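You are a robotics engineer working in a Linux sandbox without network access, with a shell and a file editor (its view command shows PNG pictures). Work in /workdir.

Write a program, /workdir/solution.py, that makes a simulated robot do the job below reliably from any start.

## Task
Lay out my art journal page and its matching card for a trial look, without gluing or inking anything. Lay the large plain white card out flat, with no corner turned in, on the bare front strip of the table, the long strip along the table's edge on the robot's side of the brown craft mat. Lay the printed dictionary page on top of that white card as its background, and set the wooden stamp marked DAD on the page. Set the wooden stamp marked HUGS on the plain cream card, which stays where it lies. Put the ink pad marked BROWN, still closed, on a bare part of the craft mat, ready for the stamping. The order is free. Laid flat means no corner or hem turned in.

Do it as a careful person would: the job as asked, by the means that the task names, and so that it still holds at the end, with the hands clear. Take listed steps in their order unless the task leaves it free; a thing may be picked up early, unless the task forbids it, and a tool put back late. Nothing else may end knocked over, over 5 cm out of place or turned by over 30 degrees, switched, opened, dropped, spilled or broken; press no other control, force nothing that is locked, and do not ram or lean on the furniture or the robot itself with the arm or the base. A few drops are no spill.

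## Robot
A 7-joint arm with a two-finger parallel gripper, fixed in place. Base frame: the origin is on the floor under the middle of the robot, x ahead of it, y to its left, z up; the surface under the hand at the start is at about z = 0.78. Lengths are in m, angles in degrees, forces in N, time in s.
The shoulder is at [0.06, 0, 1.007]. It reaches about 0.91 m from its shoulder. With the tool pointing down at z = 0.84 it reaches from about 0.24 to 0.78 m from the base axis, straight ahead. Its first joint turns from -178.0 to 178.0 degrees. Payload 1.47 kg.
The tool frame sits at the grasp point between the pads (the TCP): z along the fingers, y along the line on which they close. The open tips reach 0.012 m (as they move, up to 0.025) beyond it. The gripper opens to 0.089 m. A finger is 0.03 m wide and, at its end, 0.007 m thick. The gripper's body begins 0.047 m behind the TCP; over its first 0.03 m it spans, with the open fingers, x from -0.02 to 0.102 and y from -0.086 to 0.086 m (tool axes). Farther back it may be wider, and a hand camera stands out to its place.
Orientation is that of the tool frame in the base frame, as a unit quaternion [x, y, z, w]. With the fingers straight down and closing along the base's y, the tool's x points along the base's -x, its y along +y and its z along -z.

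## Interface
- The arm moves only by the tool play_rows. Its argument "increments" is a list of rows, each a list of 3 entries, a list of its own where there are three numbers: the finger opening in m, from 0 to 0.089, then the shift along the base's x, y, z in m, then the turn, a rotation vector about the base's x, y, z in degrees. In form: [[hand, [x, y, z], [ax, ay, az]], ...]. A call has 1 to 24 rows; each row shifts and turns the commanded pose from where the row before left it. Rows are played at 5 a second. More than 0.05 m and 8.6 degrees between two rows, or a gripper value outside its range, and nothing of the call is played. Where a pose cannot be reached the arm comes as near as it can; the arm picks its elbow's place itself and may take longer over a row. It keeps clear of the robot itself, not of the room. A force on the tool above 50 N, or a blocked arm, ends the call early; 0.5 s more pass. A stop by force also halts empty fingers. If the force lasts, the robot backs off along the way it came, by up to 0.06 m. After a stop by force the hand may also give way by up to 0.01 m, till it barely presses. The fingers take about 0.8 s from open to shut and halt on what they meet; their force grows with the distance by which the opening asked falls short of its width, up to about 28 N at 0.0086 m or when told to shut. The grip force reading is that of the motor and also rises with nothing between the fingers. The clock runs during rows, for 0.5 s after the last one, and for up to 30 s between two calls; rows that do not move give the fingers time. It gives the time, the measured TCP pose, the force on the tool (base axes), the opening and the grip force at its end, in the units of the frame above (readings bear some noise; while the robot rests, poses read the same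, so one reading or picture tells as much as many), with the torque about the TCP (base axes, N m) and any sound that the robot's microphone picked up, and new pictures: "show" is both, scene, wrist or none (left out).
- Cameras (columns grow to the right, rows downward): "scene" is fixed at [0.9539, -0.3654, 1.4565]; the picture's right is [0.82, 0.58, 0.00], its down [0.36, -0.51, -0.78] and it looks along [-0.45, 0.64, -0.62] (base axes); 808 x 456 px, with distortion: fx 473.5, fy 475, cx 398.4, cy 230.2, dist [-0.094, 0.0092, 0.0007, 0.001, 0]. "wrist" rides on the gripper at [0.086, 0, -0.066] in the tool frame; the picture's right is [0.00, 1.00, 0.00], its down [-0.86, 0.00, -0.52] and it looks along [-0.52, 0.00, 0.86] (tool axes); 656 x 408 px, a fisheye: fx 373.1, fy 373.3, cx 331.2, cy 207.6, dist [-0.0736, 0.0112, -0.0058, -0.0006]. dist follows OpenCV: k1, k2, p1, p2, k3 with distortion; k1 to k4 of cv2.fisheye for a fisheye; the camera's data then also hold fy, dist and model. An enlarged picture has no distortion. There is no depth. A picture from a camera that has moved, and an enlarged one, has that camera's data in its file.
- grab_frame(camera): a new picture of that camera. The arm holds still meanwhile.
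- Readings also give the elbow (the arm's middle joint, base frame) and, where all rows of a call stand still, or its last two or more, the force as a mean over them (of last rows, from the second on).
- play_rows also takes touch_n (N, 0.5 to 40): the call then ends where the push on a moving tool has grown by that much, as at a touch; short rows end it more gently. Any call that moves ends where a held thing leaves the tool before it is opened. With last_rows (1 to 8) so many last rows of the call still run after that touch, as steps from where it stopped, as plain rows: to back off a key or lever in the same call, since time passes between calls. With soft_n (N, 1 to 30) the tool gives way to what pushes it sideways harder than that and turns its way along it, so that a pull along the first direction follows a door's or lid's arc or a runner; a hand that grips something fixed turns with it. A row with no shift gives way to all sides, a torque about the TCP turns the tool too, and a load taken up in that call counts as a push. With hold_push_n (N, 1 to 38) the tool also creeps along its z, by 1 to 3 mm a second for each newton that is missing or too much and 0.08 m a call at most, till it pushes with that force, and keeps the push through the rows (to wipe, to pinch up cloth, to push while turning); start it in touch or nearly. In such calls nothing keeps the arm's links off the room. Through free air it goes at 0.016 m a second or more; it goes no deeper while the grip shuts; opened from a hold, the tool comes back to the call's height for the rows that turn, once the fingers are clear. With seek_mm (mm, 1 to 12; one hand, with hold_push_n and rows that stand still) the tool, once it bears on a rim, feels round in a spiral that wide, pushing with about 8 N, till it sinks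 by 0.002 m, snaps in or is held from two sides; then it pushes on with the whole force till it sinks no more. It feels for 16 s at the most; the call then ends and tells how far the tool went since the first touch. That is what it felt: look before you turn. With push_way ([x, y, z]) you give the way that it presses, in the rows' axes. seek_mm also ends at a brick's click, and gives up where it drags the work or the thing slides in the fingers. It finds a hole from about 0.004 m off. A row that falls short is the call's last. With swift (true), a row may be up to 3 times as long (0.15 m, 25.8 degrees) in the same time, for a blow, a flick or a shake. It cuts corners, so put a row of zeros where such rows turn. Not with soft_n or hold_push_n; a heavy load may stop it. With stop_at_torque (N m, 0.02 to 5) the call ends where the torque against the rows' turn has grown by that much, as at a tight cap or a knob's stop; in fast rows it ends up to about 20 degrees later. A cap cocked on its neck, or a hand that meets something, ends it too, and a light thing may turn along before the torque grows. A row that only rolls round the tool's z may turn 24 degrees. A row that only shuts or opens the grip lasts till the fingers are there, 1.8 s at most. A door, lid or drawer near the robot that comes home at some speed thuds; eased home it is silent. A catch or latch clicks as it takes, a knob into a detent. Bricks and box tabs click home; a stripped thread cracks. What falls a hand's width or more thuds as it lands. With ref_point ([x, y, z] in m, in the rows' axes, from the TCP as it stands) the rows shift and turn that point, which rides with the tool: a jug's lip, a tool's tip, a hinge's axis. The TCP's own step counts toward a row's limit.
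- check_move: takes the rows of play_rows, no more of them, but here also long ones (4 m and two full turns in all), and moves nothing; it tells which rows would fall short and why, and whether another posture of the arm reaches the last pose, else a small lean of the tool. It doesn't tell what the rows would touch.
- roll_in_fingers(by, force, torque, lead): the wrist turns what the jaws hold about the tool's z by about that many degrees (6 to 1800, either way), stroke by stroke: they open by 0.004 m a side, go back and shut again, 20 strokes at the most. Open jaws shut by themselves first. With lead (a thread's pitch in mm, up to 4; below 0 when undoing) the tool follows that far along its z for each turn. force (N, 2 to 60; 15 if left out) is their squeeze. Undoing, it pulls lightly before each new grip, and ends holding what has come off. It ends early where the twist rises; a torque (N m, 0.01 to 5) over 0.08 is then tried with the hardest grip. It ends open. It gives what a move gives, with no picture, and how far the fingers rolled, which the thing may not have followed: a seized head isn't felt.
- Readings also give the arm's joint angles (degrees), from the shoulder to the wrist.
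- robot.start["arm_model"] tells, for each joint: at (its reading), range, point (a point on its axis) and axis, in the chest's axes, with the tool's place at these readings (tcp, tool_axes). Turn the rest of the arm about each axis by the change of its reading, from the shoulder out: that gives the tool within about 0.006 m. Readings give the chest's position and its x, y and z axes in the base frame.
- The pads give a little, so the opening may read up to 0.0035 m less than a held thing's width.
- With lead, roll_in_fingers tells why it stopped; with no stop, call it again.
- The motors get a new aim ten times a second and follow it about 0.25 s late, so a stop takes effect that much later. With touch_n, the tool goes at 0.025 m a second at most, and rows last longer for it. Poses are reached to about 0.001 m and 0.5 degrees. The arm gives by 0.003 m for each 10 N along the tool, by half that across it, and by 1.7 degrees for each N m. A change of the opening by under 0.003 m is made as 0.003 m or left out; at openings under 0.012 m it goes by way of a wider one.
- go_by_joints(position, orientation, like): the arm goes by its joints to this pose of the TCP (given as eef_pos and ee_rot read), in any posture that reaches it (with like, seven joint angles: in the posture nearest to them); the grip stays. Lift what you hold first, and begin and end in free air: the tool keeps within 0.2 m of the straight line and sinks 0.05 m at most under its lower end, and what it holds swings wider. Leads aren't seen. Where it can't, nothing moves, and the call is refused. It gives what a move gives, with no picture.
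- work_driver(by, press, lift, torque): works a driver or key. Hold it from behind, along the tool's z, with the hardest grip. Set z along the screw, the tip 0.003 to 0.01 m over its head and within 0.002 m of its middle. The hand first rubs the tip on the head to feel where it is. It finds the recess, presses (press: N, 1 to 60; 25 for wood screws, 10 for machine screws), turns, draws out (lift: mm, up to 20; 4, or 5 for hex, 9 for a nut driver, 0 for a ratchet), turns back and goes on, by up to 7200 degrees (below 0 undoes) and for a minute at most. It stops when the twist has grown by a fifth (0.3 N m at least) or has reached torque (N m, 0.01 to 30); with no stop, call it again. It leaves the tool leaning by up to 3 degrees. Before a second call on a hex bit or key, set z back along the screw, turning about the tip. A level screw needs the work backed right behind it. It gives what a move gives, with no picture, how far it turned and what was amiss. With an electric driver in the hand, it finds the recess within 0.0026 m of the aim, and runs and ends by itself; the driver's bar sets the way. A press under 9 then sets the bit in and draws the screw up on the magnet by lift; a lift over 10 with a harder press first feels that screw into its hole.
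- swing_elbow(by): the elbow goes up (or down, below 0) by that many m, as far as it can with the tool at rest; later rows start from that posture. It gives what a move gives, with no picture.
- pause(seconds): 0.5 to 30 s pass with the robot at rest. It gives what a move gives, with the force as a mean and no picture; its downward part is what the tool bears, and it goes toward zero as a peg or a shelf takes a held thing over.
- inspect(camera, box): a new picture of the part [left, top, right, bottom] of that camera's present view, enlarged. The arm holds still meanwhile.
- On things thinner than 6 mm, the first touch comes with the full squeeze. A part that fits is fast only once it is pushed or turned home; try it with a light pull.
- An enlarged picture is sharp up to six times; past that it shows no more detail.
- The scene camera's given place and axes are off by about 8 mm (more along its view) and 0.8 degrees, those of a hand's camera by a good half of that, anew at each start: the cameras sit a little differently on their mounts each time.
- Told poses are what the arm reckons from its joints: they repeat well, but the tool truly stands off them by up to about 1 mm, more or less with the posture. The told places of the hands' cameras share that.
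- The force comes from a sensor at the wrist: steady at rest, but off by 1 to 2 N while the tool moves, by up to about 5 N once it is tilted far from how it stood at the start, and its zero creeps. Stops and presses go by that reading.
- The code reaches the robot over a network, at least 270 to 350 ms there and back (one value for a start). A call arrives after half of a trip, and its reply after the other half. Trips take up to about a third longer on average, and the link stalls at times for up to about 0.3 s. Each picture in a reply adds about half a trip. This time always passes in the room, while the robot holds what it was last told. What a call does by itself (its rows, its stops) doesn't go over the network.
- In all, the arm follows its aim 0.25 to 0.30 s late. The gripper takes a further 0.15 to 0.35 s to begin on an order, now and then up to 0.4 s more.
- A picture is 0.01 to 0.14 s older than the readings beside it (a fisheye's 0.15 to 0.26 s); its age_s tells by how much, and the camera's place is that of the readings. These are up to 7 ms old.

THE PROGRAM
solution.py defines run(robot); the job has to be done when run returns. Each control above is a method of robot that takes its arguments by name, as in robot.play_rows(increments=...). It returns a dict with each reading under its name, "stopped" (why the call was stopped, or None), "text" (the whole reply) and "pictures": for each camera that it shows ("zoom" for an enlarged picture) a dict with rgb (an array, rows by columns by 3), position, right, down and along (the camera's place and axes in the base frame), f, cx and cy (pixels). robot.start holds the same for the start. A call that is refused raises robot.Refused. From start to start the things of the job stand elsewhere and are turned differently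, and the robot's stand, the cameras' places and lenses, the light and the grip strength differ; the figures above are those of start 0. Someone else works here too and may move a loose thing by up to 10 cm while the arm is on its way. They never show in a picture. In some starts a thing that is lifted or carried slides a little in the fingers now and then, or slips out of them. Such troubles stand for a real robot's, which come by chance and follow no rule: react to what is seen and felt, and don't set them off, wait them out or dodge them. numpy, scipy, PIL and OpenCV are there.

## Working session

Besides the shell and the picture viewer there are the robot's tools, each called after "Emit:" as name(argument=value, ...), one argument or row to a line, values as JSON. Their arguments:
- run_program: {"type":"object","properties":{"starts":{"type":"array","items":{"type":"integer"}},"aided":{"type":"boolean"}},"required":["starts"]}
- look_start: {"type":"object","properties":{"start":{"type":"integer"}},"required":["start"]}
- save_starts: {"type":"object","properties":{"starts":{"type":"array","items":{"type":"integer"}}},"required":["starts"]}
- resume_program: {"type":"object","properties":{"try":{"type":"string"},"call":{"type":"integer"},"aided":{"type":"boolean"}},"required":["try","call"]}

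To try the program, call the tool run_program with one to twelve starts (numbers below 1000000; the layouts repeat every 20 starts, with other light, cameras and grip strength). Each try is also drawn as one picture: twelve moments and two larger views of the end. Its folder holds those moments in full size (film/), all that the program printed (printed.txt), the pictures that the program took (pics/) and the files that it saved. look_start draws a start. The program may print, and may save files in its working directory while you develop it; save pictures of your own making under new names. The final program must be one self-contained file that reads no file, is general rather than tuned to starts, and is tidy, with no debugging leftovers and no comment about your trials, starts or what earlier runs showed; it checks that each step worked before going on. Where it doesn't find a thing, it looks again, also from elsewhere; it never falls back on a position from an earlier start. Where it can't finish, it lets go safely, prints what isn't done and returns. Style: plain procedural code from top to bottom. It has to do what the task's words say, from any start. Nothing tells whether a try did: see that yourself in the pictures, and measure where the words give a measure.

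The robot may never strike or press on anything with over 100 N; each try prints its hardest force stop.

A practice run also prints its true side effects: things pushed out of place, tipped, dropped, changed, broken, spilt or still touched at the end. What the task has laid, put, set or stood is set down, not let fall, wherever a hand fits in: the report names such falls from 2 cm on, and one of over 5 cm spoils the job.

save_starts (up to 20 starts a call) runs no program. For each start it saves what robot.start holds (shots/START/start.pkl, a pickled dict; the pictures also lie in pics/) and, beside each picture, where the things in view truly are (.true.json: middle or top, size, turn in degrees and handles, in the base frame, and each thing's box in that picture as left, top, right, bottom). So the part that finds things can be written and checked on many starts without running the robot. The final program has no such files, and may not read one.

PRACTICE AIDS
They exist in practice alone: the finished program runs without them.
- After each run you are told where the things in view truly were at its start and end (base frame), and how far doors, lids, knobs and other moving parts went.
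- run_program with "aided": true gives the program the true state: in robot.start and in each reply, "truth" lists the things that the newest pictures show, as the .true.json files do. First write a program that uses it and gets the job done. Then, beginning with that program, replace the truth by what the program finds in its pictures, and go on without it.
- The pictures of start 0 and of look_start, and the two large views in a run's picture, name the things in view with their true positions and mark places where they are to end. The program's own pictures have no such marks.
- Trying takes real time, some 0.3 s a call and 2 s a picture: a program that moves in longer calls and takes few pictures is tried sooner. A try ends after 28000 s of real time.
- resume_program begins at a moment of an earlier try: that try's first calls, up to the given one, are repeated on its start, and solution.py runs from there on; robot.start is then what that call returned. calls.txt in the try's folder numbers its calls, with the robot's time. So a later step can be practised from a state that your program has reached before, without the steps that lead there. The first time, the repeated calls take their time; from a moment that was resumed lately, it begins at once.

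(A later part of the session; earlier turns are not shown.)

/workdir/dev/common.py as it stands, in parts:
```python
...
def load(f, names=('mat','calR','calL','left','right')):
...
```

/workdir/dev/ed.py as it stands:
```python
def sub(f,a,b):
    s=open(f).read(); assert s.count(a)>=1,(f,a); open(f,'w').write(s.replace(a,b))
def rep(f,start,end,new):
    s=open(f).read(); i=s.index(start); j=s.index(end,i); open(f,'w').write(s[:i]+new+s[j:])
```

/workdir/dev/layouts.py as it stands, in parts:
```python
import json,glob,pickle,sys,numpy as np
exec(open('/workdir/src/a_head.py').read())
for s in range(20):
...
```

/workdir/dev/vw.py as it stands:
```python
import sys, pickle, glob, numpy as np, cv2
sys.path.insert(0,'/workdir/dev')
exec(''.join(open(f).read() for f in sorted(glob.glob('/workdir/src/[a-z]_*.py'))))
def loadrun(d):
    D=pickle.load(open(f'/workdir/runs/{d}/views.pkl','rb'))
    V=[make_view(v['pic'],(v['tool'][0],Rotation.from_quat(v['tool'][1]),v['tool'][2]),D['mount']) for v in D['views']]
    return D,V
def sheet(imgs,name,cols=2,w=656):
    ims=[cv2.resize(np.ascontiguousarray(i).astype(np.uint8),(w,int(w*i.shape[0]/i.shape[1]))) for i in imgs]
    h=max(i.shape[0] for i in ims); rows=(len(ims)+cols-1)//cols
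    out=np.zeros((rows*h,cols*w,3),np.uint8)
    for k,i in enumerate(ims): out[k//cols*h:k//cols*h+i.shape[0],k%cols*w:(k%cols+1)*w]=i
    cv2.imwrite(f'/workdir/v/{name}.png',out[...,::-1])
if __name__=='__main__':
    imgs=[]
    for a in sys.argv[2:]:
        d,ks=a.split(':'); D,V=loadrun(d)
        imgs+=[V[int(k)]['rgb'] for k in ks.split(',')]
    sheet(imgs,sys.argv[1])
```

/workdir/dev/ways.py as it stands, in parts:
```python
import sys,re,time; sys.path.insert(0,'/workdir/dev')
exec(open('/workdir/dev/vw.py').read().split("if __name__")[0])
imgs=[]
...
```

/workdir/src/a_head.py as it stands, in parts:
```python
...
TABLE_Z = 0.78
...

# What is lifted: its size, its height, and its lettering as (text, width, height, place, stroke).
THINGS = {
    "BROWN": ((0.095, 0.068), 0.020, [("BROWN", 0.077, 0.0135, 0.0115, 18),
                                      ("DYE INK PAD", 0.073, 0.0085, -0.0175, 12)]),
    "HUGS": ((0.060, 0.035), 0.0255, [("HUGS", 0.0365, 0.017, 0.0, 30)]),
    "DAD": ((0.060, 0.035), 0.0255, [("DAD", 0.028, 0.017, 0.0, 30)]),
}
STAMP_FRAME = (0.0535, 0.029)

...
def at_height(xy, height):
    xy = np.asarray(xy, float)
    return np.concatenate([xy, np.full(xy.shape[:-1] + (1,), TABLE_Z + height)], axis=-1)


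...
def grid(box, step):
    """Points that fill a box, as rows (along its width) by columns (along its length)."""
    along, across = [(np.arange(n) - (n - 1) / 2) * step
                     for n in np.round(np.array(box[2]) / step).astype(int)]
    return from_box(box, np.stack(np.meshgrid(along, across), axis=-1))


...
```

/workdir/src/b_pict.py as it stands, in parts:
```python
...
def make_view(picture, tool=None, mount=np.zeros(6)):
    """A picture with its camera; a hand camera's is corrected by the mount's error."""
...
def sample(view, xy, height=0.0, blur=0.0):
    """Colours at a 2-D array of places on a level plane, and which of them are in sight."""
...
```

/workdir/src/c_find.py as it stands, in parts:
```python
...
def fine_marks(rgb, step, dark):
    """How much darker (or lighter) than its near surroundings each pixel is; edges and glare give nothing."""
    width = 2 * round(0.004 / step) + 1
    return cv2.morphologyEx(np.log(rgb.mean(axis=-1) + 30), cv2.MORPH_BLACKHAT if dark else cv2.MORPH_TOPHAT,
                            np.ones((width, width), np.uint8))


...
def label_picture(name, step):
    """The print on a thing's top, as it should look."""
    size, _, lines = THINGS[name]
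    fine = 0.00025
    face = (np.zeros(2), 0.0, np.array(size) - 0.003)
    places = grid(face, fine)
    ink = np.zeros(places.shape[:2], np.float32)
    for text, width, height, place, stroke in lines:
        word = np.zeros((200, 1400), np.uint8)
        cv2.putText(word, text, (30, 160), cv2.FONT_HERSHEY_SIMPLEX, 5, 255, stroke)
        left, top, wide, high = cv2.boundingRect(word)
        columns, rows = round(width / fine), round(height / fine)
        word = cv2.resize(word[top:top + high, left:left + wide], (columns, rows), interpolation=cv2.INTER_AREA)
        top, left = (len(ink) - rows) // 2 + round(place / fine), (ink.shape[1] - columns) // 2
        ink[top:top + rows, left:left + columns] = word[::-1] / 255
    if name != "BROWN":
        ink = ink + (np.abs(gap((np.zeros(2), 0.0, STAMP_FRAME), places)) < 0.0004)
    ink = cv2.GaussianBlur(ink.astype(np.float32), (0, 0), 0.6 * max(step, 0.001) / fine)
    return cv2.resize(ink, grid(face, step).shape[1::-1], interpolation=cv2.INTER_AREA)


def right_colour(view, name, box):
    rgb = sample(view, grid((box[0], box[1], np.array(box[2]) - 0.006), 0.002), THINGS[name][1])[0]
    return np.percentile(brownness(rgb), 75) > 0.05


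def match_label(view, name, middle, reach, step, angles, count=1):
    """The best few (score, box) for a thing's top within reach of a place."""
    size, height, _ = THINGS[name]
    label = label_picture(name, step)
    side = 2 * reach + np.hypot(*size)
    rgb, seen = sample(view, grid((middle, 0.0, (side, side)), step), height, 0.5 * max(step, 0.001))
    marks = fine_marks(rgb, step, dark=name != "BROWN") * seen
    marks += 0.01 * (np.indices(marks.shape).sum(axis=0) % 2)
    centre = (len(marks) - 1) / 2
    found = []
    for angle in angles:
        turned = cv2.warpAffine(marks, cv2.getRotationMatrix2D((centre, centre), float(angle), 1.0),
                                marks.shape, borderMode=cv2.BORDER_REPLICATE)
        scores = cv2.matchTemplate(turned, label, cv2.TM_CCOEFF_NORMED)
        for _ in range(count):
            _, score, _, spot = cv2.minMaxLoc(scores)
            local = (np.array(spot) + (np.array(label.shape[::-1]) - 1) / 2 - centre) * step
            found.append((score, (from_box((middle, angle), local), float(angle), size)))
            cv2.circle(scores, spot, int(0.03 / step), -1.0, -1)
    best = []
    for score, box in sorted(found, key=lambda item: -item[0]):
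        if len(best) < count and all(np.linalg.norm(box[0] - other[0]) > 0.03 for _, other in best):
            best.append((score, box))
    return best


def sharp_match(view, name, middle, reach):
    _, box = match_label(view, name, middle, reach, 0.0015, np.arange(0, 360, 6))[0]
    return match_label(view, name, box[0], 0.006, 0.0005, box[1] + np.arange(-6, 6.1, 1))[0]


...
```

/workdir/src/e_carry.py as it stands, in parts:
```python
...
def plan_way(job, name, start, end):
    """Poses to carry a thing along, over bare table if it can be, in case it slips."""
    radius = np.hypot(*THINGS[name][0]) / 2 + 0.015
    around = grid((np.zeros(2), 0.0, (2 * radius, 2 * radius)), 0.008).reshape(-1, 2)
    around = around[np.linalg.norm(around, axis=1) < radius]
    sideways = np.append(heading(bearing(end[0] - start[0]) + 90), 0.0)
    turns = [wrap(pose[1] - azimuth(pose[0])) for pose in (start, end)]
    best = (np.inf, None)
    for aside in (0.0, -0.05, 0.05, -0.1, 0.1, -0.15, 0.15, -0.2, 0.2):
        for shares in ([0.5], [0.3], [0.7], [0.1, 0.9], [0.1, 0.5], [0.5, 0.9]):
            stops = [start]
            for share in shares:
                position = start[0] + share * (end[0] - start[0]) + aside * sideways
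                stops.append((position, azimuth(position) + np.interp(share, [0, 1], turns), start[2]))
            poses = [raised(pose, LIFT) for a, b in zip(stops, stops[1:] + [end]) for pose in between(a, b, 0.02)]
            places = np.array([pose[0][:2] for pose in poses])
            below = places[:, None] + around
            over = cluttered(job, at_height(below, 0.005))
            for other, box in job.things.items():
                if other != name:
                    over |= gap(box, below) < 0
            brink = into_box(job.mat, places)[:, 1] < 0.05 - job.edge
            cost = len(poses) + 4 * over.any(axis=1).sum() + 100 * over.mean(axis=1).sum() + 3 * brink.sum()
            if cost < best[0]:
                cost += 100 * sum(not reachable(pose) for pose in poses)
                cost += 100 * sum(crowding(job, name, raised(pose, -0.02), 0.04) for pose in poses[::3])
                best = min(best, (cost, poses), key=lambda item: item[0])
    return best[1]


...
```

View /workdir/v/pm.png

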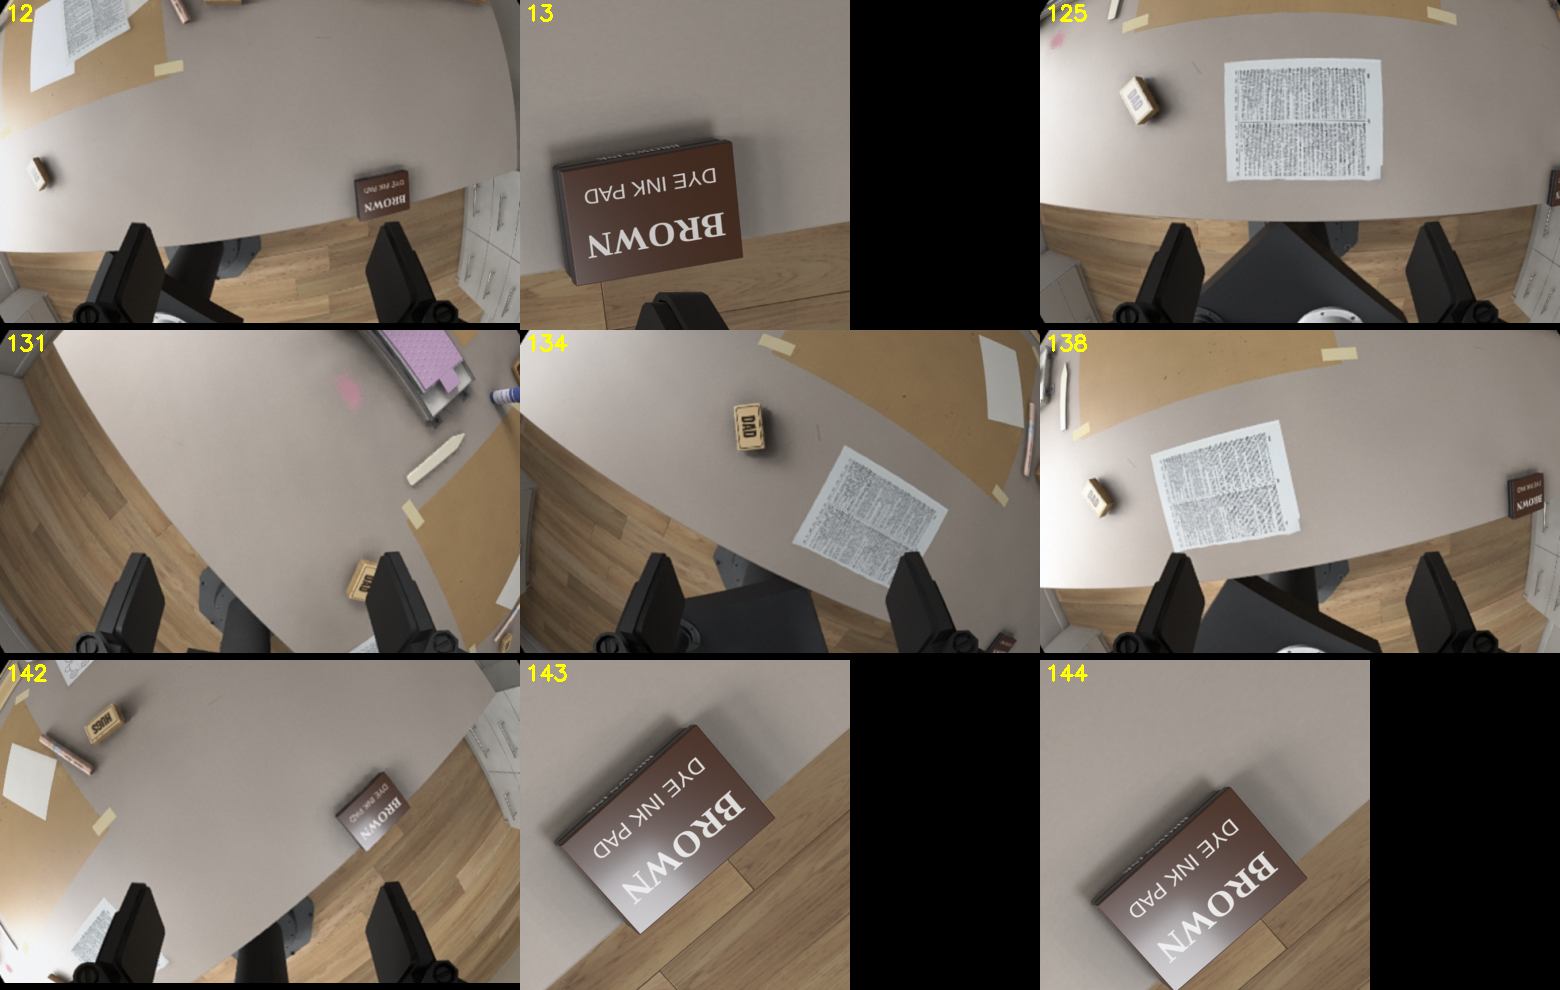

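```bash
cd /workdir && cat > dev/zooms.py <<'E'
# all enlarged pictures of all runs, as views (no finger mask, told camera)
import sys,json,glob,pickle,os
exec(open('/workdir/dev/vw.py').read().split("if __name__")[0])
def picview(f):
    p=json.load(open(f[:-4]+'.json')); p['rgb']=cv2.imread(f)[...,::-1].copy(); return make_view(p)
def aim_of(v,h=0.02):
    H,W=v['rgb'].shape[:2]
    ray=np.array([(W/2-v['cx'])/v['f'],(H/2-v['cy'])/v.get('fy',v['f']),1.0])@v['axes']
    return (v['position']+ray*(TABLE_Z+h-v['position'][2])/ray[2])[:2]
def zoomfiles(runs=('006','007','009','010','011','012','013')):
    return [f for r in runs for f in sorted(glob.glob(f'/workdir/runs/{r}_start*/pics/*_zoom.png'))]
def tiles(items,name,cols=8,w=200):
    ims=[]
    for f,txt in items:
        i=cv2.imread(f) if isinstance(f,str) else f[...,::-1]; s=w/max(i.shape[:2]); i=cv2.resize(i,None,fx=s,fy=s,interpolation=cv2.INTER_AREA)
        o=np.zeros((w,w,3),np.uint8); o[:i.shape[0],:i.shape[1]]=i[:w,:w]; cv2.putText(o,txt,(2,14),0,0.42,(0,255,255),1); ims.append(o)
    while len(ims)%cols: ims.append(np.zeros_like(ims[0]))
    cv2.imwrite(f'/workdir/v/{name}.png',np.vstack([np.hstack(ims[i:i+cols]) for i in range(0,len(ims),cols)]))
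def tag(f): return f.split('/')[-3].replace('_start','/')+'/'+f.split('/')[-1][:3]
E
cat > dev/z1.py <<'E'
exec(open('/workdir/dev/zooms.py').read())
from multiprocessing import Pool
cv2.setNumThreads(1)
def one(f):
    v=picview(f); a=aim_of(v); out={}
    for n in THINGS:
        s,b=sharp_match(v,n,a,0.035); out[n]=(s,b,bool(right_colour(v,n,b)),float(np.linalg.norm(b[0]-a)))
    return f,out
if __name__=='__main__':
    F=zoomfiles(); print(len(F))
    with Pool(8) as p: R=p.map(one,F)
    pickle.dump(R,open('/workdir/dev/z1.pkl','wb'))
    for n in THINGS:
        print(n,np.histogram([o[n][0] for f,o in R],np.arange(0,1.01,0.05))[0])
E
nproc; time python3 dev/z1.py
```

```text
2
796
BROWN [  0   0   1   6  46 147 115  46  50  33  89  40   8   6  52 157   0   0
   0   0]
HUGS [  0   0   0   0  11  80 131 182  91   0  12  45 128   0   0   8  19  89
   0   0]
DAD [  0   0   0   0  22 106 172  90  68  45  17  99   0   3  11  31 132   0
   0   0]
real	1m37.243s
user	2m51.187s
sys	0m15.396s
```

```bash
cd /workdir && cat > dev/z2.py <<'E'
exec(open('/workdir/dev/zooms.py').read())
R=pickle.load(open('dev/z1.pkl','rb'))
rows=[]
for n,thr in (('BROWN',0.76),('HUGS',0.85),('DAD',0.8)):
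    acc=[]
    for f,o in R:
        s,b,c,d=o[n]
        if s>thr and len(acc)<40:
            v=picview(f); rgb,_=sample(v,grid((b[0],b[1],(0.11,0.08)),0.0002),THINGS[n][1]); acc.append(rgb)
    m=np.mean(acc,0)[::-1]
    L=label_picture(n,0.0002)[::-1]; o=np.zeros(m.shape[:2]); t=(np.array(o.shape)-L.shape)//2; o[t[0]:t[0]+L.shape[0],t[1]:t[1]+L.shape[1]]=L
    rows.append(np.vstack([m,np.dstack([o*255]*3)]))
    np.save(f'dev/mean_{n}.npy',m)
cv2.imwrite('v/mean.png',np.hstack(rows)[...,::-1].clip(0,255).astype(np.uint8))
low=sorted([(o['BROWN'][0],f,o['BROWN'][2],o['BROWN'][3]) for f,o in R if 0.575<o['BROWN'][0]<0.705])
tiles([(f,'%s %.2f %d'%(tag(f),s,c)) for s,f,c,d in low][-32:],'low')
E
python3 dev/z2.py
```

```text
(no output)
```

View /workdir/v/mean.png

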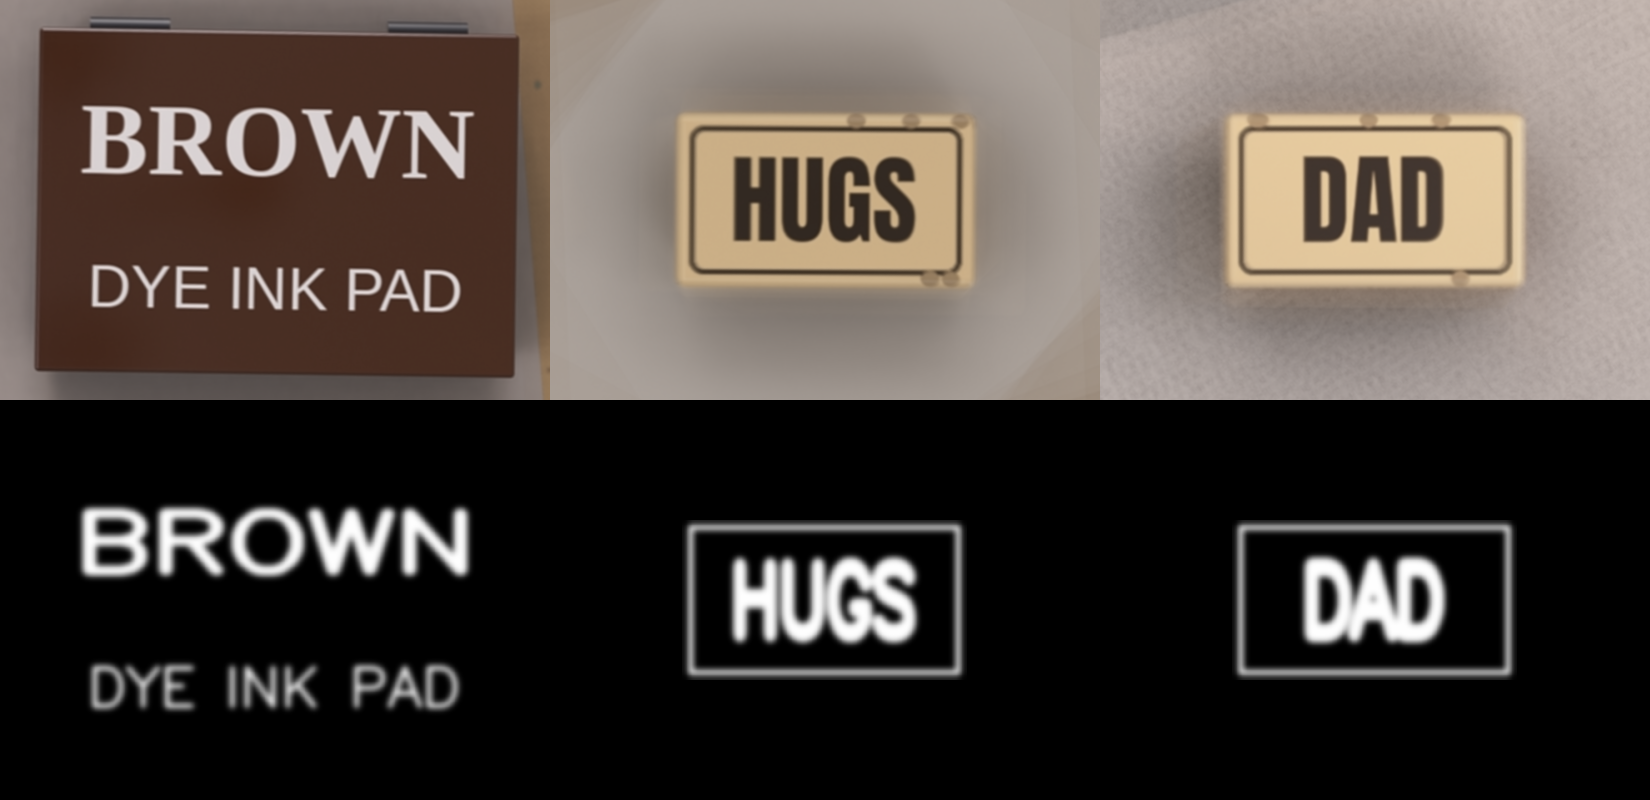

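View /workdir/v/low.png

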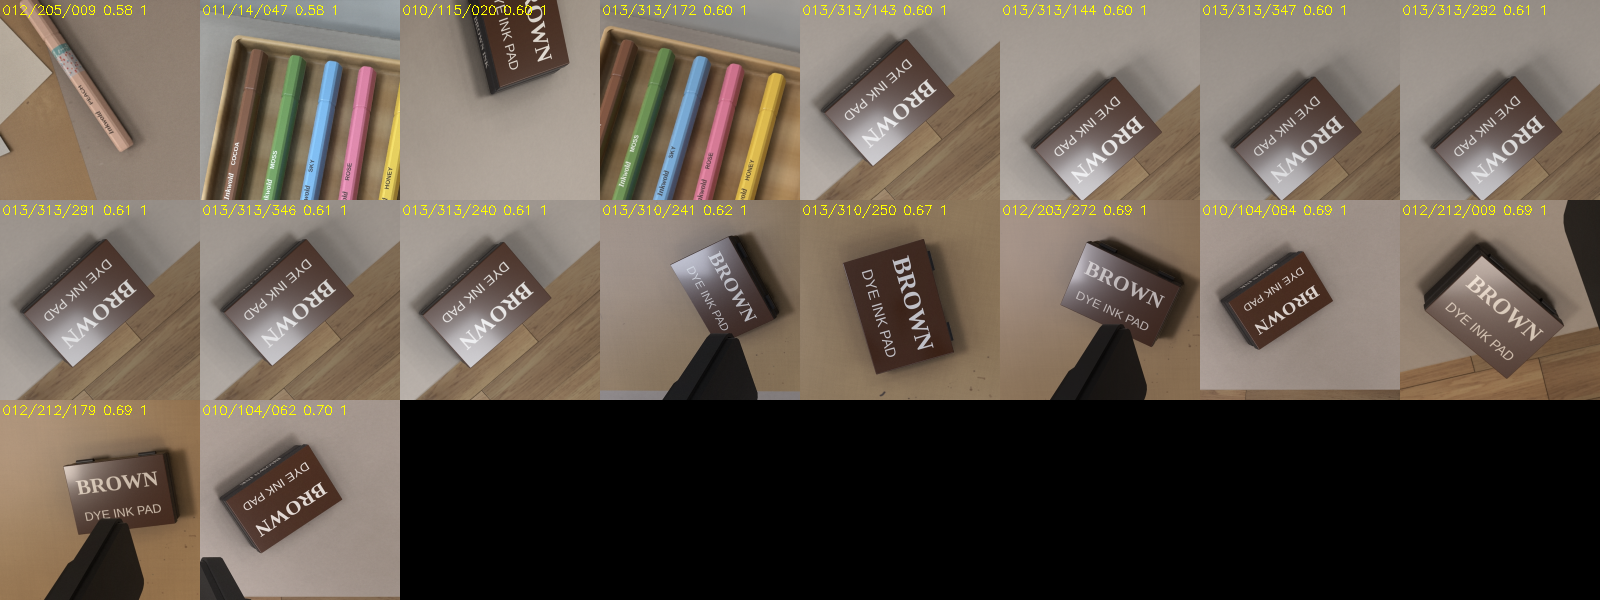

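```bash
cd /workdir && cat > dev/z3.py <<'E'
import numpy as np,cv2,itertools
print(cv2.__version__)
m=np.load('dev/mean_BROWN.npy').mean(-1).astype(np.float32)
# square the lid up: corners of the lid in the mean picture
src=np.float32([[41,29],[519,37],[514,377],[35,369]]); fine=0.00025
W,H=round(0.095/fine),round(0.068/fine)
g=cv2.warpPerspective(m,cv2.getPerspectiveTransform(src,np.float32([[0,0],[W,0],[W,H],[0,H]])-0.5),(W,H))
ink=np.clip((g-70)/130,0,1); ink[:6]=ink[-6:]=0; ink[:,:6]=ink[:,-6:]=0
def runs(p):
    d=np.diff(np.r_[0,p>0.5,0].astype(int)); return list(zip(np.flatnonzero(d>0),np.flatnonzero(d<0)))
for a,b in runs(ink.max(1)):
    print('line y',round((H/2-(a+b)/2)*fine,4),'h',round((b-a)*fine,4),[(round((l-W/2)*fine*1000,1),round((r-W/2)*fine*1000,1)) for l,r in runs(ink[a:b].max(0))])
def band(x): return cv2.GaussianBlur(x,(0,0),2.4)-cv2.GaussianBlur(x,(0,0),12)
def word(t,font,stroke,wide,cols,rows):
    w=np.zeros((220,1400),np.uint8); cv2.putText(w,t,(40,170),font,5,255,stroke); w=cv2.dilate(w,np.ones((1,wide),np.uint8))
    l,tp,a,b=cv2.boundingRect(w); return cv2.resize(w[tp:tp+b,l:l+a],(cols,rows),interpolation=cv2.INTER_AREA)/255
(a,b),(c,d)=runs(ink.max(1))[:2]
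for t,(a,b),(l,r) in (('BROWN',(a,b),(runs(ink[a:b].max(0))[0][0],runs(ink[a:b].max(0))[-1][1])),('DYE INK PAD',(c,d),(runs(ink[c:d].max(0))[0][0],runs(ink[c:d].max(0))[-1][1]))):
    res=[]
    for font,stroke,wide in itertools.product((0,2,3,4),(4,6,8,10,12,15,18),(1,4,8,12)):
        o=np.zeros_like(ink); o[a:b,l:r]=word(t,font,stroke,wide,r-l,b-a); x=ink.copy(); x[:a-8]=0; x[b+8:]=0
        res.append((round(np.corrcoef(band(o).ravel(),band(x).ravel())[0,1],3),font,stroke,wide))
    print(t,[tuple(map(float,r)) for r in sorted(res)[::-1][:5]],'old',[float(r[0]) for r in res if r[1:] in((0,18,1),(0,12,1))])
np.save('dev/ink.npy',ink)
E
python3 dev/z3.py
```

```text
4.12.0
line y 0.0121 h 0.0138 [(np.float64(-39.0), np.float64(-26.5)), (np.float64(-25.5), np.float64(-11.2)), (np.float64(-10.2), np.float64(3.3)), (np.float64(4.5), np.float64(24.0)), (np.float64(24.8), np.float64(38.5))]
line y -0.017 h 0.0085 [(np.float64(-36.5), np.float64(-29.5)), (np.float64(-28.5), np.float64(-21.5)), (np.float64(-20.0), np.float64(-13.5)), (np.float64(-8.5), np.float64(-7.5)), (np.float64(-5.5), np.float64(1.2)), (np.float64(3.3), np.float64(9.8)), (np.float64(14.5), np.float64(28.2)), (np.float64(29.2), np.float64(36.5))]
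BROWN [(0.817, 2.0, 6.0, 12.0), (0.814, 2.0, 10.0, 8.0), (0.813, 2.0, 8.0, 12.0), (0.812, 2.0, 8.0, 8.0), (0.811, 2.0, 4.0, 12.0)] old [0.527, 0.564]
DYE INK PAD [(0.651, 2.0, 18.0, 12.0), (0.638, 2.0, 15.0, 12.0), (0.635, 0.0, 18.0, 12.0), (0.621, 2.0, 18.0, 8.0), (0.616, 0.0, 15.0, 12.0)] old [0.451, 0.533]
```

```bash
cd /workdir && cat >> dev/z3.py <<'E'
print('---')
def fit(ink,t,x0,x1,y0,y1):
    H,W=ink.shape; best=[]
    l,r,a,b=round(W/2+x0/fine/1000),round(W/2+x1/fine/1000),round(H/2-y1/fine/1000),round(H/2-y0/fine/1000)
    x=np.zeros_like(ink); x[a-5:b+5,l-5:r+5]=ink[a-5:b+5,l-5:r+5]; bx=band(x).ravel()
    for font,stroke,wide in itertools.product((0,2),(4,6,8,10,12,15,18,22),(1,4,8,12,16,20,24)):
        o=np.zeros_like(ink); o[a:b,l:r]=word(t,font,stroke,wide,r-l,b-a)
        best.append((round(float(np.corrcoef(band(o).ravel(),bx)[0,1]),3),font,stroke,wide))
    print(t,sorted(best)[::-1][:4],'font2',[b for b in sorted(best)[::-1] if b[1]==2][:2])
fit(ink,'BROWN',-39,38.5,5.2,19)
for t,a,b in(('DYE',-36.5,-13.5),('INK',-8.5,9.8),('PAD',14.5,36.5)): fit(ink,t,a,b,-21.3,-12.7)
for n in('HUGS','DAD'):
    m=np.load(f'dev/mean_{n}.npy').mean(-1).astype(np.float32); m=cv2.resize(m,None,fx=0.8,fy=0.8,interpolation=cv2.INTER_AREA); H,W=m.shape
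    k=np.clip((np.percentile(m[H//2-50:H//2+50,W//2-100:W//2+100],80)-m)/120,0,1); z=np.zeros_like(k); z[H//2-45:H//2+45,W//2-95:W//2+95]=1; k*=z
    (a,b),=runs(k.max(1)); c=runs(k.max(0)); print(n,(H/2-b)*.25,(H/2-a)*.25,[(float(l-W/2)*.25,float(r-W/2)*.25) for l,r in c])
    fit(k,n,(c[0][0]-W/2)*.25,(c[-1][1]-W/2)*.25,(H/2-b)*.25,(H/2-a)*.25)
E
python3 dev/z3.py | sed -n '/^---/,$p'
```

```text
---
BROWN [(0.817, 2, 6, 12), (0.814, 2, 10, 8), (0.814, 2, 4, 16), (0.813, 2, 8, 12)] font2 [(0.817, 2, 6, 12), (0.814, 2, 10, 8)]
DYE [(0.968, 0, 12, 1), (0.964, 0, 12, 4), (0.964, 0, 10, 4), (0.964, 0, 10, 1)] font2 [(0.941, 2, 8, 8), (0.94, 2, 10, 4)]
INK [(0.986, 0, 6, 8), (0.984, 0, 4, 8), (0.982, 0, 4, 12), (0.981, 0, 10, 4)] font2 [(0.919, 2, 4, 4), (0.917, 2, 6, 4)]
PAD [(0.857, 0, 15, 4), (0.856, 0, 18, 1), (0.856, 0, 15, 1), (0.853, 0, 18, 4)] font2 [(0.822, 2, 10, 8), (0.822, 2, 8, 12)]
HUGS -8.5 8.75 [(-18.25, -9.75), (-8.75, -0.5), (0.75, 9.0), (9.75, 18.0)]
HUGS [(0.908, 2, 22, 4), (0.907, 2, 22, 8), (0.905, 2, 18, 8), (0.903, 2, 15, 12)] font2 [(0.908, 2, 22, 4), (0.907, 2, 22, 8)]
DAD -8.5 8.75 [(-14.25, -5.75), (-4.75, 4.25), (5.25, 13.75)]
DAD [(0.847, 2, 10, 16), (0.846, 2, 15, 12), (0.846, 2, 12, 16), (0.845, 2, 15, 8)] font2 [(0.847, 2, 10, 16), (0.846, 2, 15, 12)]
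```

```bash
cd /workdir && cp -r src src_013 && python3 - <<'E'
exec(open('dev/ed.py').read())
rep('src/a_head.py','# What is lifted','STAMP_FRAME','''# What is lifted: its size, its height, and its lettering as (word, middle, size, stroke).
THINGS = {
    "BROWN": ((0.095, 0.068), 0.020, [("BROWN", (0.0, 0.012), (0.0775, 0.0138), 8),
                                      ("DYE", (-0.025, -0.017), (0.023, 0.0086), 6),
                                      ("INK", (0.0007, -0.017), (0.0183, 0.0086), 5),
                                      ("PAD", (0.0255, -0.017), (0.022, 0.0086), 7)]),
    "HUGS": ((0.060, 0.035), 0.0255, [("HUGS", (0.0, 0.0), (0.0363, 0.0172), 18)]),
    "DAD": ((0.060, 0.035), 0.0255, [("DAD", (0.0, 0.0), (0.028, 0.0172), 17)]),
}
''')
rep('src/c_find.py','''    for text, width, height, place, stroke in lines:''','''    if name != "BROWN":
        ink =''','''    for text, middle, extent, stroke in words:
        word = np.zeros((200, 800), np.uint8)
        cv2.putText(word, text, (30, 160), cv2.FONT_HERSHEY_DUPLEX, 5, 255, stroke)
        word = cv2.dilate(word, np.ones((1, 9), np.uint8))
        left, top, wide, high = cv2.boundingRect(word)
        columns, rows = (round(length / fine) for length in extent)
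        word = cv2.resize(word[top:top + high, left:left + wide], (columns, rows), interpolation=cv2.INTER_AREA)
        left = round((ink.shape[1] - columns) / 2 + middle[0] / fine)
        top = round((ink.shape[0] - rows) / 2 + middle[1] / fine)
        ink[top:top + rows, left:left + columns] = word[::-1] / 255
''')
sub('src/c_find.py','size, _, lines = THINGS[name]','size, _, words = THINGS[name]')
sub('src/c_find.py','''    marks = fine_marks(rgb, step, dark=name != "BROWN") * seen
''','''    marks = evened(fine_marks(rgb, step, dark=name != "BROWN") * seen, step)
    if step < 0.001:
        marks, label = (picture - cv2.GaussianBlur(picture, (0, 0), BAND / step) for picture in (marks, label))
''')
sub('src/c_find.py','''def match_label(''','''BAND, FLOOR = 0.003, 0.1
def evened(marks, step):
    """Marks scaled by the strongest ones near them, so that letters count alike in glare and in shade."""
    width = 2 * round(0.006 / step) + 1
    strongest = cv2.blur(cv2.dilate(marks, np.ones((width, width), np.uint8)), (width, width))
    return marks / (strongest + FLOOR)


def match_label(''')
E
cat > dev/z4.py <<'E'
exec(open('/workdir/dev/zooms.py').read())
from multiprocessing import Pool
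cv2.setNumThreads(1)
R=pickle.load(open('dev/z1.pkl','rb'))
def truth(f,o):
    if o['HUGS'][0]>0.72 and o['HUGS'][0]>o['DAD'][0]: return 'HUGS'
    if o['DAD'][0]>0.66 and o['DAD'][0]>o['HUGS'][0]: return 'DAD'
    if o['BROWN'][0]>0.603 or tag(f) in('013/313/143','013/313/144','013/313/347','010/115/020'): return 'BROWN'
    return None
def one(a):
    global BAND,FLOOR
    f,t,BAND,FLOOR=a
    v=picview(f); x=aim_of(v)
    return f,t,{n:sharp_match(v,n,x,0.035) for n in THINGS}
if __name__=='__main__':
    rng=np.random.default_rng(0); S=[]
    for f,o in R:
        t=truth(f,o)
        hard=(o[t][0]<{'BROWN':0.725,'HUGS':0.83,'DAD':0.79}[t]) if t else max(o['BROWN'][0]-0.05,o['HUGS'][0],o['DAD'][0])>0.5
        if hard or rng.random()<float(sys.argv[1]): S.append((f,t))
    print(len(S))
    for band,floor in eval(sys.argv[2]):
        with Pool(2) as p: Q=p.map(one,[(f,t,band,floor) for f,t in S])
        pickle.dump(Q,open('dev/z4.pkl','wb'))
        print('band',band,'floor',floor)
        for n in THINGS:
            pos=sorted((round(o[n][0],2),tag(f)) for f,t,o in Q if t==n); neg=sorted(((round(o[n][0],2),str(t),tag(f)) for f,t,o in Q if t!=n),reverse=True)
            print(' ',n,'pos',pos[:5],'med',pos[len(pos)//2][0],'| neg',neg[:3])
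E
time python3 dev/z4.py 0.05 "[(0.003,0.1),(0.003,0.3),(0.003,10),(0.002,0.1)]"
```

```text
162
band 0.003 floor 0.1
  BROWN pos [(0.45, '010/104/084'), (0.47, '010/104/062'), (0.49, '010/104/193'), (0.54, '010/104/044'), (0.6, '009/0/006')] med 0.76 | neg [(0.22, 'None', '013/313/265'), (0.22, 'None', '013/313/159'), (0.22, 'None', '013/309/219')]
  HUGS pos [(0.6, '010/104/182'), (0.64, '012/203/190'), (0.68, '007/0/151'), (0.68, '009/0/169'), (0.68, '010/104/009')] med 0.75 | neg [(0.57, 'DAD', '013/314/033'), (0.55, 'DAD', '013/304/086'), (0.55, 'DAD', '012/217/239')]
  DAD pos [(0.61, '010/104/085'), (0.61, '010/104/086'), (0.61, '010/104/189'), (0.62, '007/0/081'), (0.63, '007/0/045')] med 0.67 | neg [(0.54, 'HUGS', '006/16/007'), (0.53, 'HUGS', '006/16/011'), (0.52, 'HUGS', '010/117/174')]
band 0.003 floor 0.3
  BROWN pos [(0.46, '010/104/084'), (0.47, '010/104/062'), (0.49, '010/104/193'), (0.54, '010/104/044'), (0.61, '007/0/006')] med 0.76 | neg [(0.24, 'None', '011/14/047'), (0.23, 'None', '013/309/219'), (0.22, 'None', '013/313/265')]
  HUGS pos [(0.61, '010/104/182'), (0.65, '012/203/190'), (0.68, '010/104/009'), (0.69, '007/0/151'), (0.69, '009/0/169')] med 0.75 | neg [(0.58, 'DAD', '013/314/033'), (0.56, 'DAD', '012/217/239'), (0.56, 'DAD', '012/206/188')]
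  DAD pos [(0.61, '007/0/081'), (0.61, '010/104/085'), (0.61, '010/104/086'), (0.63, '007/0/045'), (0.63, '010/104/025')] med 0.68 | neg [(0.53, 'HUGS', '006/16/011'), (0.53, 'HUGS', '006/16/007'), (0.52, 'HUGS', '010/117/174')]
band 0.003 floor 10
  BROWN pos [(0.46, '010/104/084'), (0.48, '010/104/062'), (0.49, '010/104/193'), (0.54, '010/104/044'), (0.58, '013/310/241')] med 0.72 | neg [(0.23, 'None', '011/14/047'), (0.22, 'None', '013/313/172'), (0.22, 'None', '013/309/219')]
  HUGS pos [(0.64, '010/104/182'), (0.66, '012/203/190'), (0.7, '007/0/151'), (0.7, '010/104/009'), (0.71, '009/0/169')] med 0.76 | neg [(0.58, 'DAD', '013/314/033'), (0.52, 'DAD', '013/305/058'), (0.51, 'DAD', '009/6/187')]
  DAD pos [(0.54, '007/0/081'), (0.58, '010/104/086'), (0.59, '010/104/085'), (0.59, '012/200/060'), (0.59, '012/200/062')] med 0.69 | neg [(0.52, 'HUGS', '012/203/010'), (0.52, 'HUGS', '006/16/011'), (0.51, 'HUGS', '006/16/007')]
band 0.002 floor 0.1
  BROWN pos [(0.4, '010/104/084'), (0.41, '010/104/062'), (0.43, '010/104/193'), (0.49, '010/104/044'), (0.54, '013/310/250')] med 0.75 | neg [(0.23, 'None', '011/14/055'), (0.23, 'None', '011/14/052'), (0.19, 'None', '013/313/265')]
  HUGS pos [(0.56, '010/104/182'), (0.6, '012/203/190'), (0.65, '010/104/009'), (0.66, '007/0/151'), (0.66, '013/310/240')] med 0.72 | neg [(0.59, 'DAD', '013/314/033'), (0.58, 'DAD', '013/304/086'), (0.58, 'DAD', '012/206/188')]
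  DAD pos [(0.57, '010/104/189'), (0.58, '010/104/085'), (0.58, '010/104/086'), (0.6, '006/0/015'), (0.6, '007/0/045')] med 0.64 | neg [(0.55, 'HUGS', '006/16/007'), (0.53, 'HUGS', '010/117/174'), (0.53, 'HUGS', '006/16/011')]
real	1m15.798s
user	2m7.767s
sys	0m13.750s
```

```bash
cd /workdir && cat > dev/z5.py <<'E'
exec(open('/workdir/dev/zooms.py').read())
items=[]
for t,n in [('010/104/084','BROWN'),('010/104/062','BROWN'),('010/104/193','BROWN'),('013/310/250','BROWN'),('010/104/182','HUGS'),('010/104/085','DAD')]:
    a,b,c=t.split('/'); f=f'runs/{a}_start{b}/pics/{c}_zoom.png'; v=picview(f); x=aim_of(v)
    s,bx=sharp_match(v,n,x,0.035); rgb,_=sample(v,grid((bx[0],bx[1],(0.11,0.11)),0.0003),THINGS[n][1])
    L=label_picture(n,0.0003); o=np.zeros(rgb.shape[:2]); k=(np.array(o.shape)-L.shape)//2; o[k[0]:k[0]+L.shape[0],k[1]:k[1]+L.shape[1]]=L
    rgb[...,1]=rgb[...,1]*(1-0.6*o); rgb[...,2]=np.maximum(rgb[...,2],o*255)
    d=at_height(x,0.02)-v['position']
    items.append((rgb[::-1].clip(0,255).astype(np.uint8),'%s %.2f d%.2f inc%.0f'%(t,s,np.linalg.norm(d),np.degrees(np.arccos(-d[2]/np.linalg.norm(d))))))
    print(t,{k:w for k,w in v['picture'].items() if k not in('rgb','right','down')},v['rgb'].shape)
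tiles(items,'low',3,366)
E
python3 dev/z5.py
```

```text
010/104/084 {'position': [0.2052, 0.3585, 1.1478], 'along': [-0.1136, -0.1101, -0.9874], 'f': 1082.8, 'cx': -543.4, 'cy': 343.1, 'age_s': 0.24} (656, 656, 3)
010/104/062 {'position': [0.251, 0.3315, 1.1478], 'along': [-0.1174, -0.1128, -0.9867], 'f': 1210.5, 'cx': -455.0, 'cy': 299.7, 'age_s': 0.234} (656, 656, 3)
010/104/193 {'position': [0.3822, 0.5112, 1.1182], 'along': [-0.0871, -0.1343, -0.9871], 'f': 1326.4, 'cx': 351.3, 'cy': 566.4, 'age_s': 0.228} (656, 656, 3)
013/310/250 {'position': [0.4094, 0.4889, 1.1203], 'along': [-0.0909, -0.1278, -0.9877], 'f': 1213.5, 'cx': 326.7, 'cy': 539.8, 'age_s': 0.166} (656, 656, 3)
010/104/182 {'position': [0.5519, 0.4695, 1.1179], 'along': [-0.1123, -0.114, -0.9871], 'f': 1325.2, 'cx': 342.7, 'cy': 568.2, 'age_s': 0.213} (656, 656, 3)
010/104/085 {'position': [0.2052, 0.3584, 1.1478], 'along': [-0.1136, -0.1101, -0.9874], 'f': 1179.4, 'cx': 927.7, 'cy': 662.7, 'age_s': 0.244} (656, 656, 3)
```

View /workdir/v/low.png

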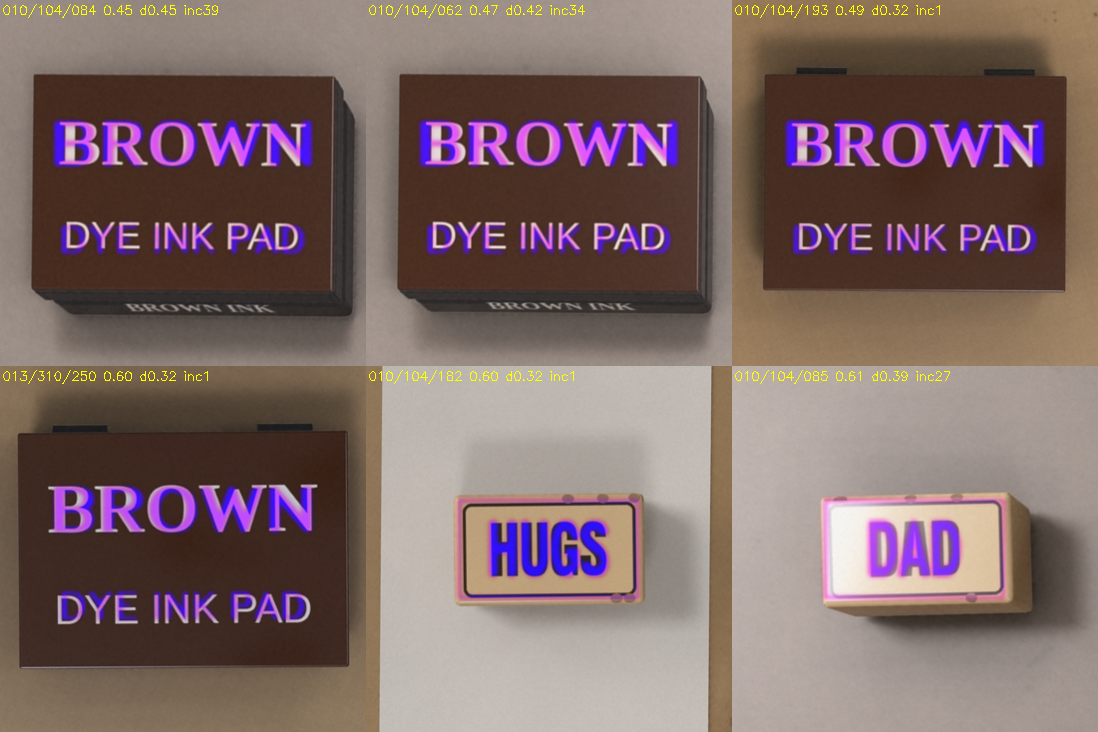

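```bash
cd /workdir && python3 - <<'E'
import pickle,glob,numpy as np
for d in sorted(glob.glob('runs/01[02]_start*/views.pkl')):
    D=pickle.load(open(d,'rb')); m=D['mount']; print(d[5:17],'along %.1f'%(1000*m[:3]@[-0.52,0,0.86]),np.round(m[:3]*1000,1),np.round(np.degrees(m[3:]),2),end=' | ')
    print()
E
```

```text
010_start102 along 8.0 [-8.1 -0.2  4.4] [ 0.08  0.28 -0.2 ] | 
010_start104 along -14.0 [  6.    2.8 -12.6] [-0.19 -0.14  0.03] | 
010_start107 along -5.4 [ 0.9  0.9 -5.7] [0.03 0.07 0.11] | 
010_start109 along 5.3 [-6.1 -2.   2.4] [ 0.43 -0.05  0.  ] | 
010_start110 along 2.8 [-2.2  8.   2. ] [ 0.21 -0.18 -0.02] | 
010_start111 along -4.8 [ 2.6  1.1 -4.1] [-0.39  0.07 -0.08] | 
010_start113 along 1.1 [-4.9 -1.1 -1.7] [-0.21  0.36  0.25] | 
010_start114 along -6.1 [-3.6 -0.7 -9.3] [-0.01 -0.42  0.27] | 
010_start115 along -3.2 [ 0.9 -0.3 -3.1] [-0.23  0.41 -0.24] | 
010_start117 along 4.0 [-3.3 -3.1  2.6] [ 0.08  0.08 -0.44] | 
010_start118 along -1.5 [-0.2  2.2 -1.9] [-0.06  0.28 -0.12] | 
010_start119 along -0.5 [-0.9  0.2 -1.1] [0.74 0.06 0.16] | 
012_start200 along -5.0 [ 3.5  1.1 -3.7] [-0.45  0.45  0.47] | 
012_start201 along 7.3 [-1.8  0.2  7.4] [-0.55  0.2   0.01] | 
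012_start202 along -3.1 [ 3.2 -1.  -1.7] [-0.68  0.11 -0.26] | 
012_start203 along 1.5 [-2.6  1.4  0.2] [-0.02  0.15  0.48] | 
012_start205 along 5.1 [-7.   2.5  1.6] [ 0.46 -0.13 -0.03] | 
012_start206 along 1.7 [0.3 4.6 2.1] [-0.14 -0.16 -0.51] | 
012_start208 along 1.8 [-1.4 -1.9  1.2] [ 0.07 -0.2   0.48] | 
012_start212 along -4.3 [ 0.3  3.8 -4.8] [ 0.51 -0.33  0.08] | 
012_start216 along 0.4 [-4.5  2.5 -2.2] [-0.45 -0.07  0.01] | 
012_start217 along 7.2 [-2.7 -0.3  6.8] [ 0.13 -0.09  0.35] | 
012_start220 along -3.5 [-1.3  1.  -4.8] [-0.03 -0.33 -0.15] | 
012_start221 along 3.9 [-5.7 -0.7  1.1] [-0.29 -0.02 -0.21] | 
```

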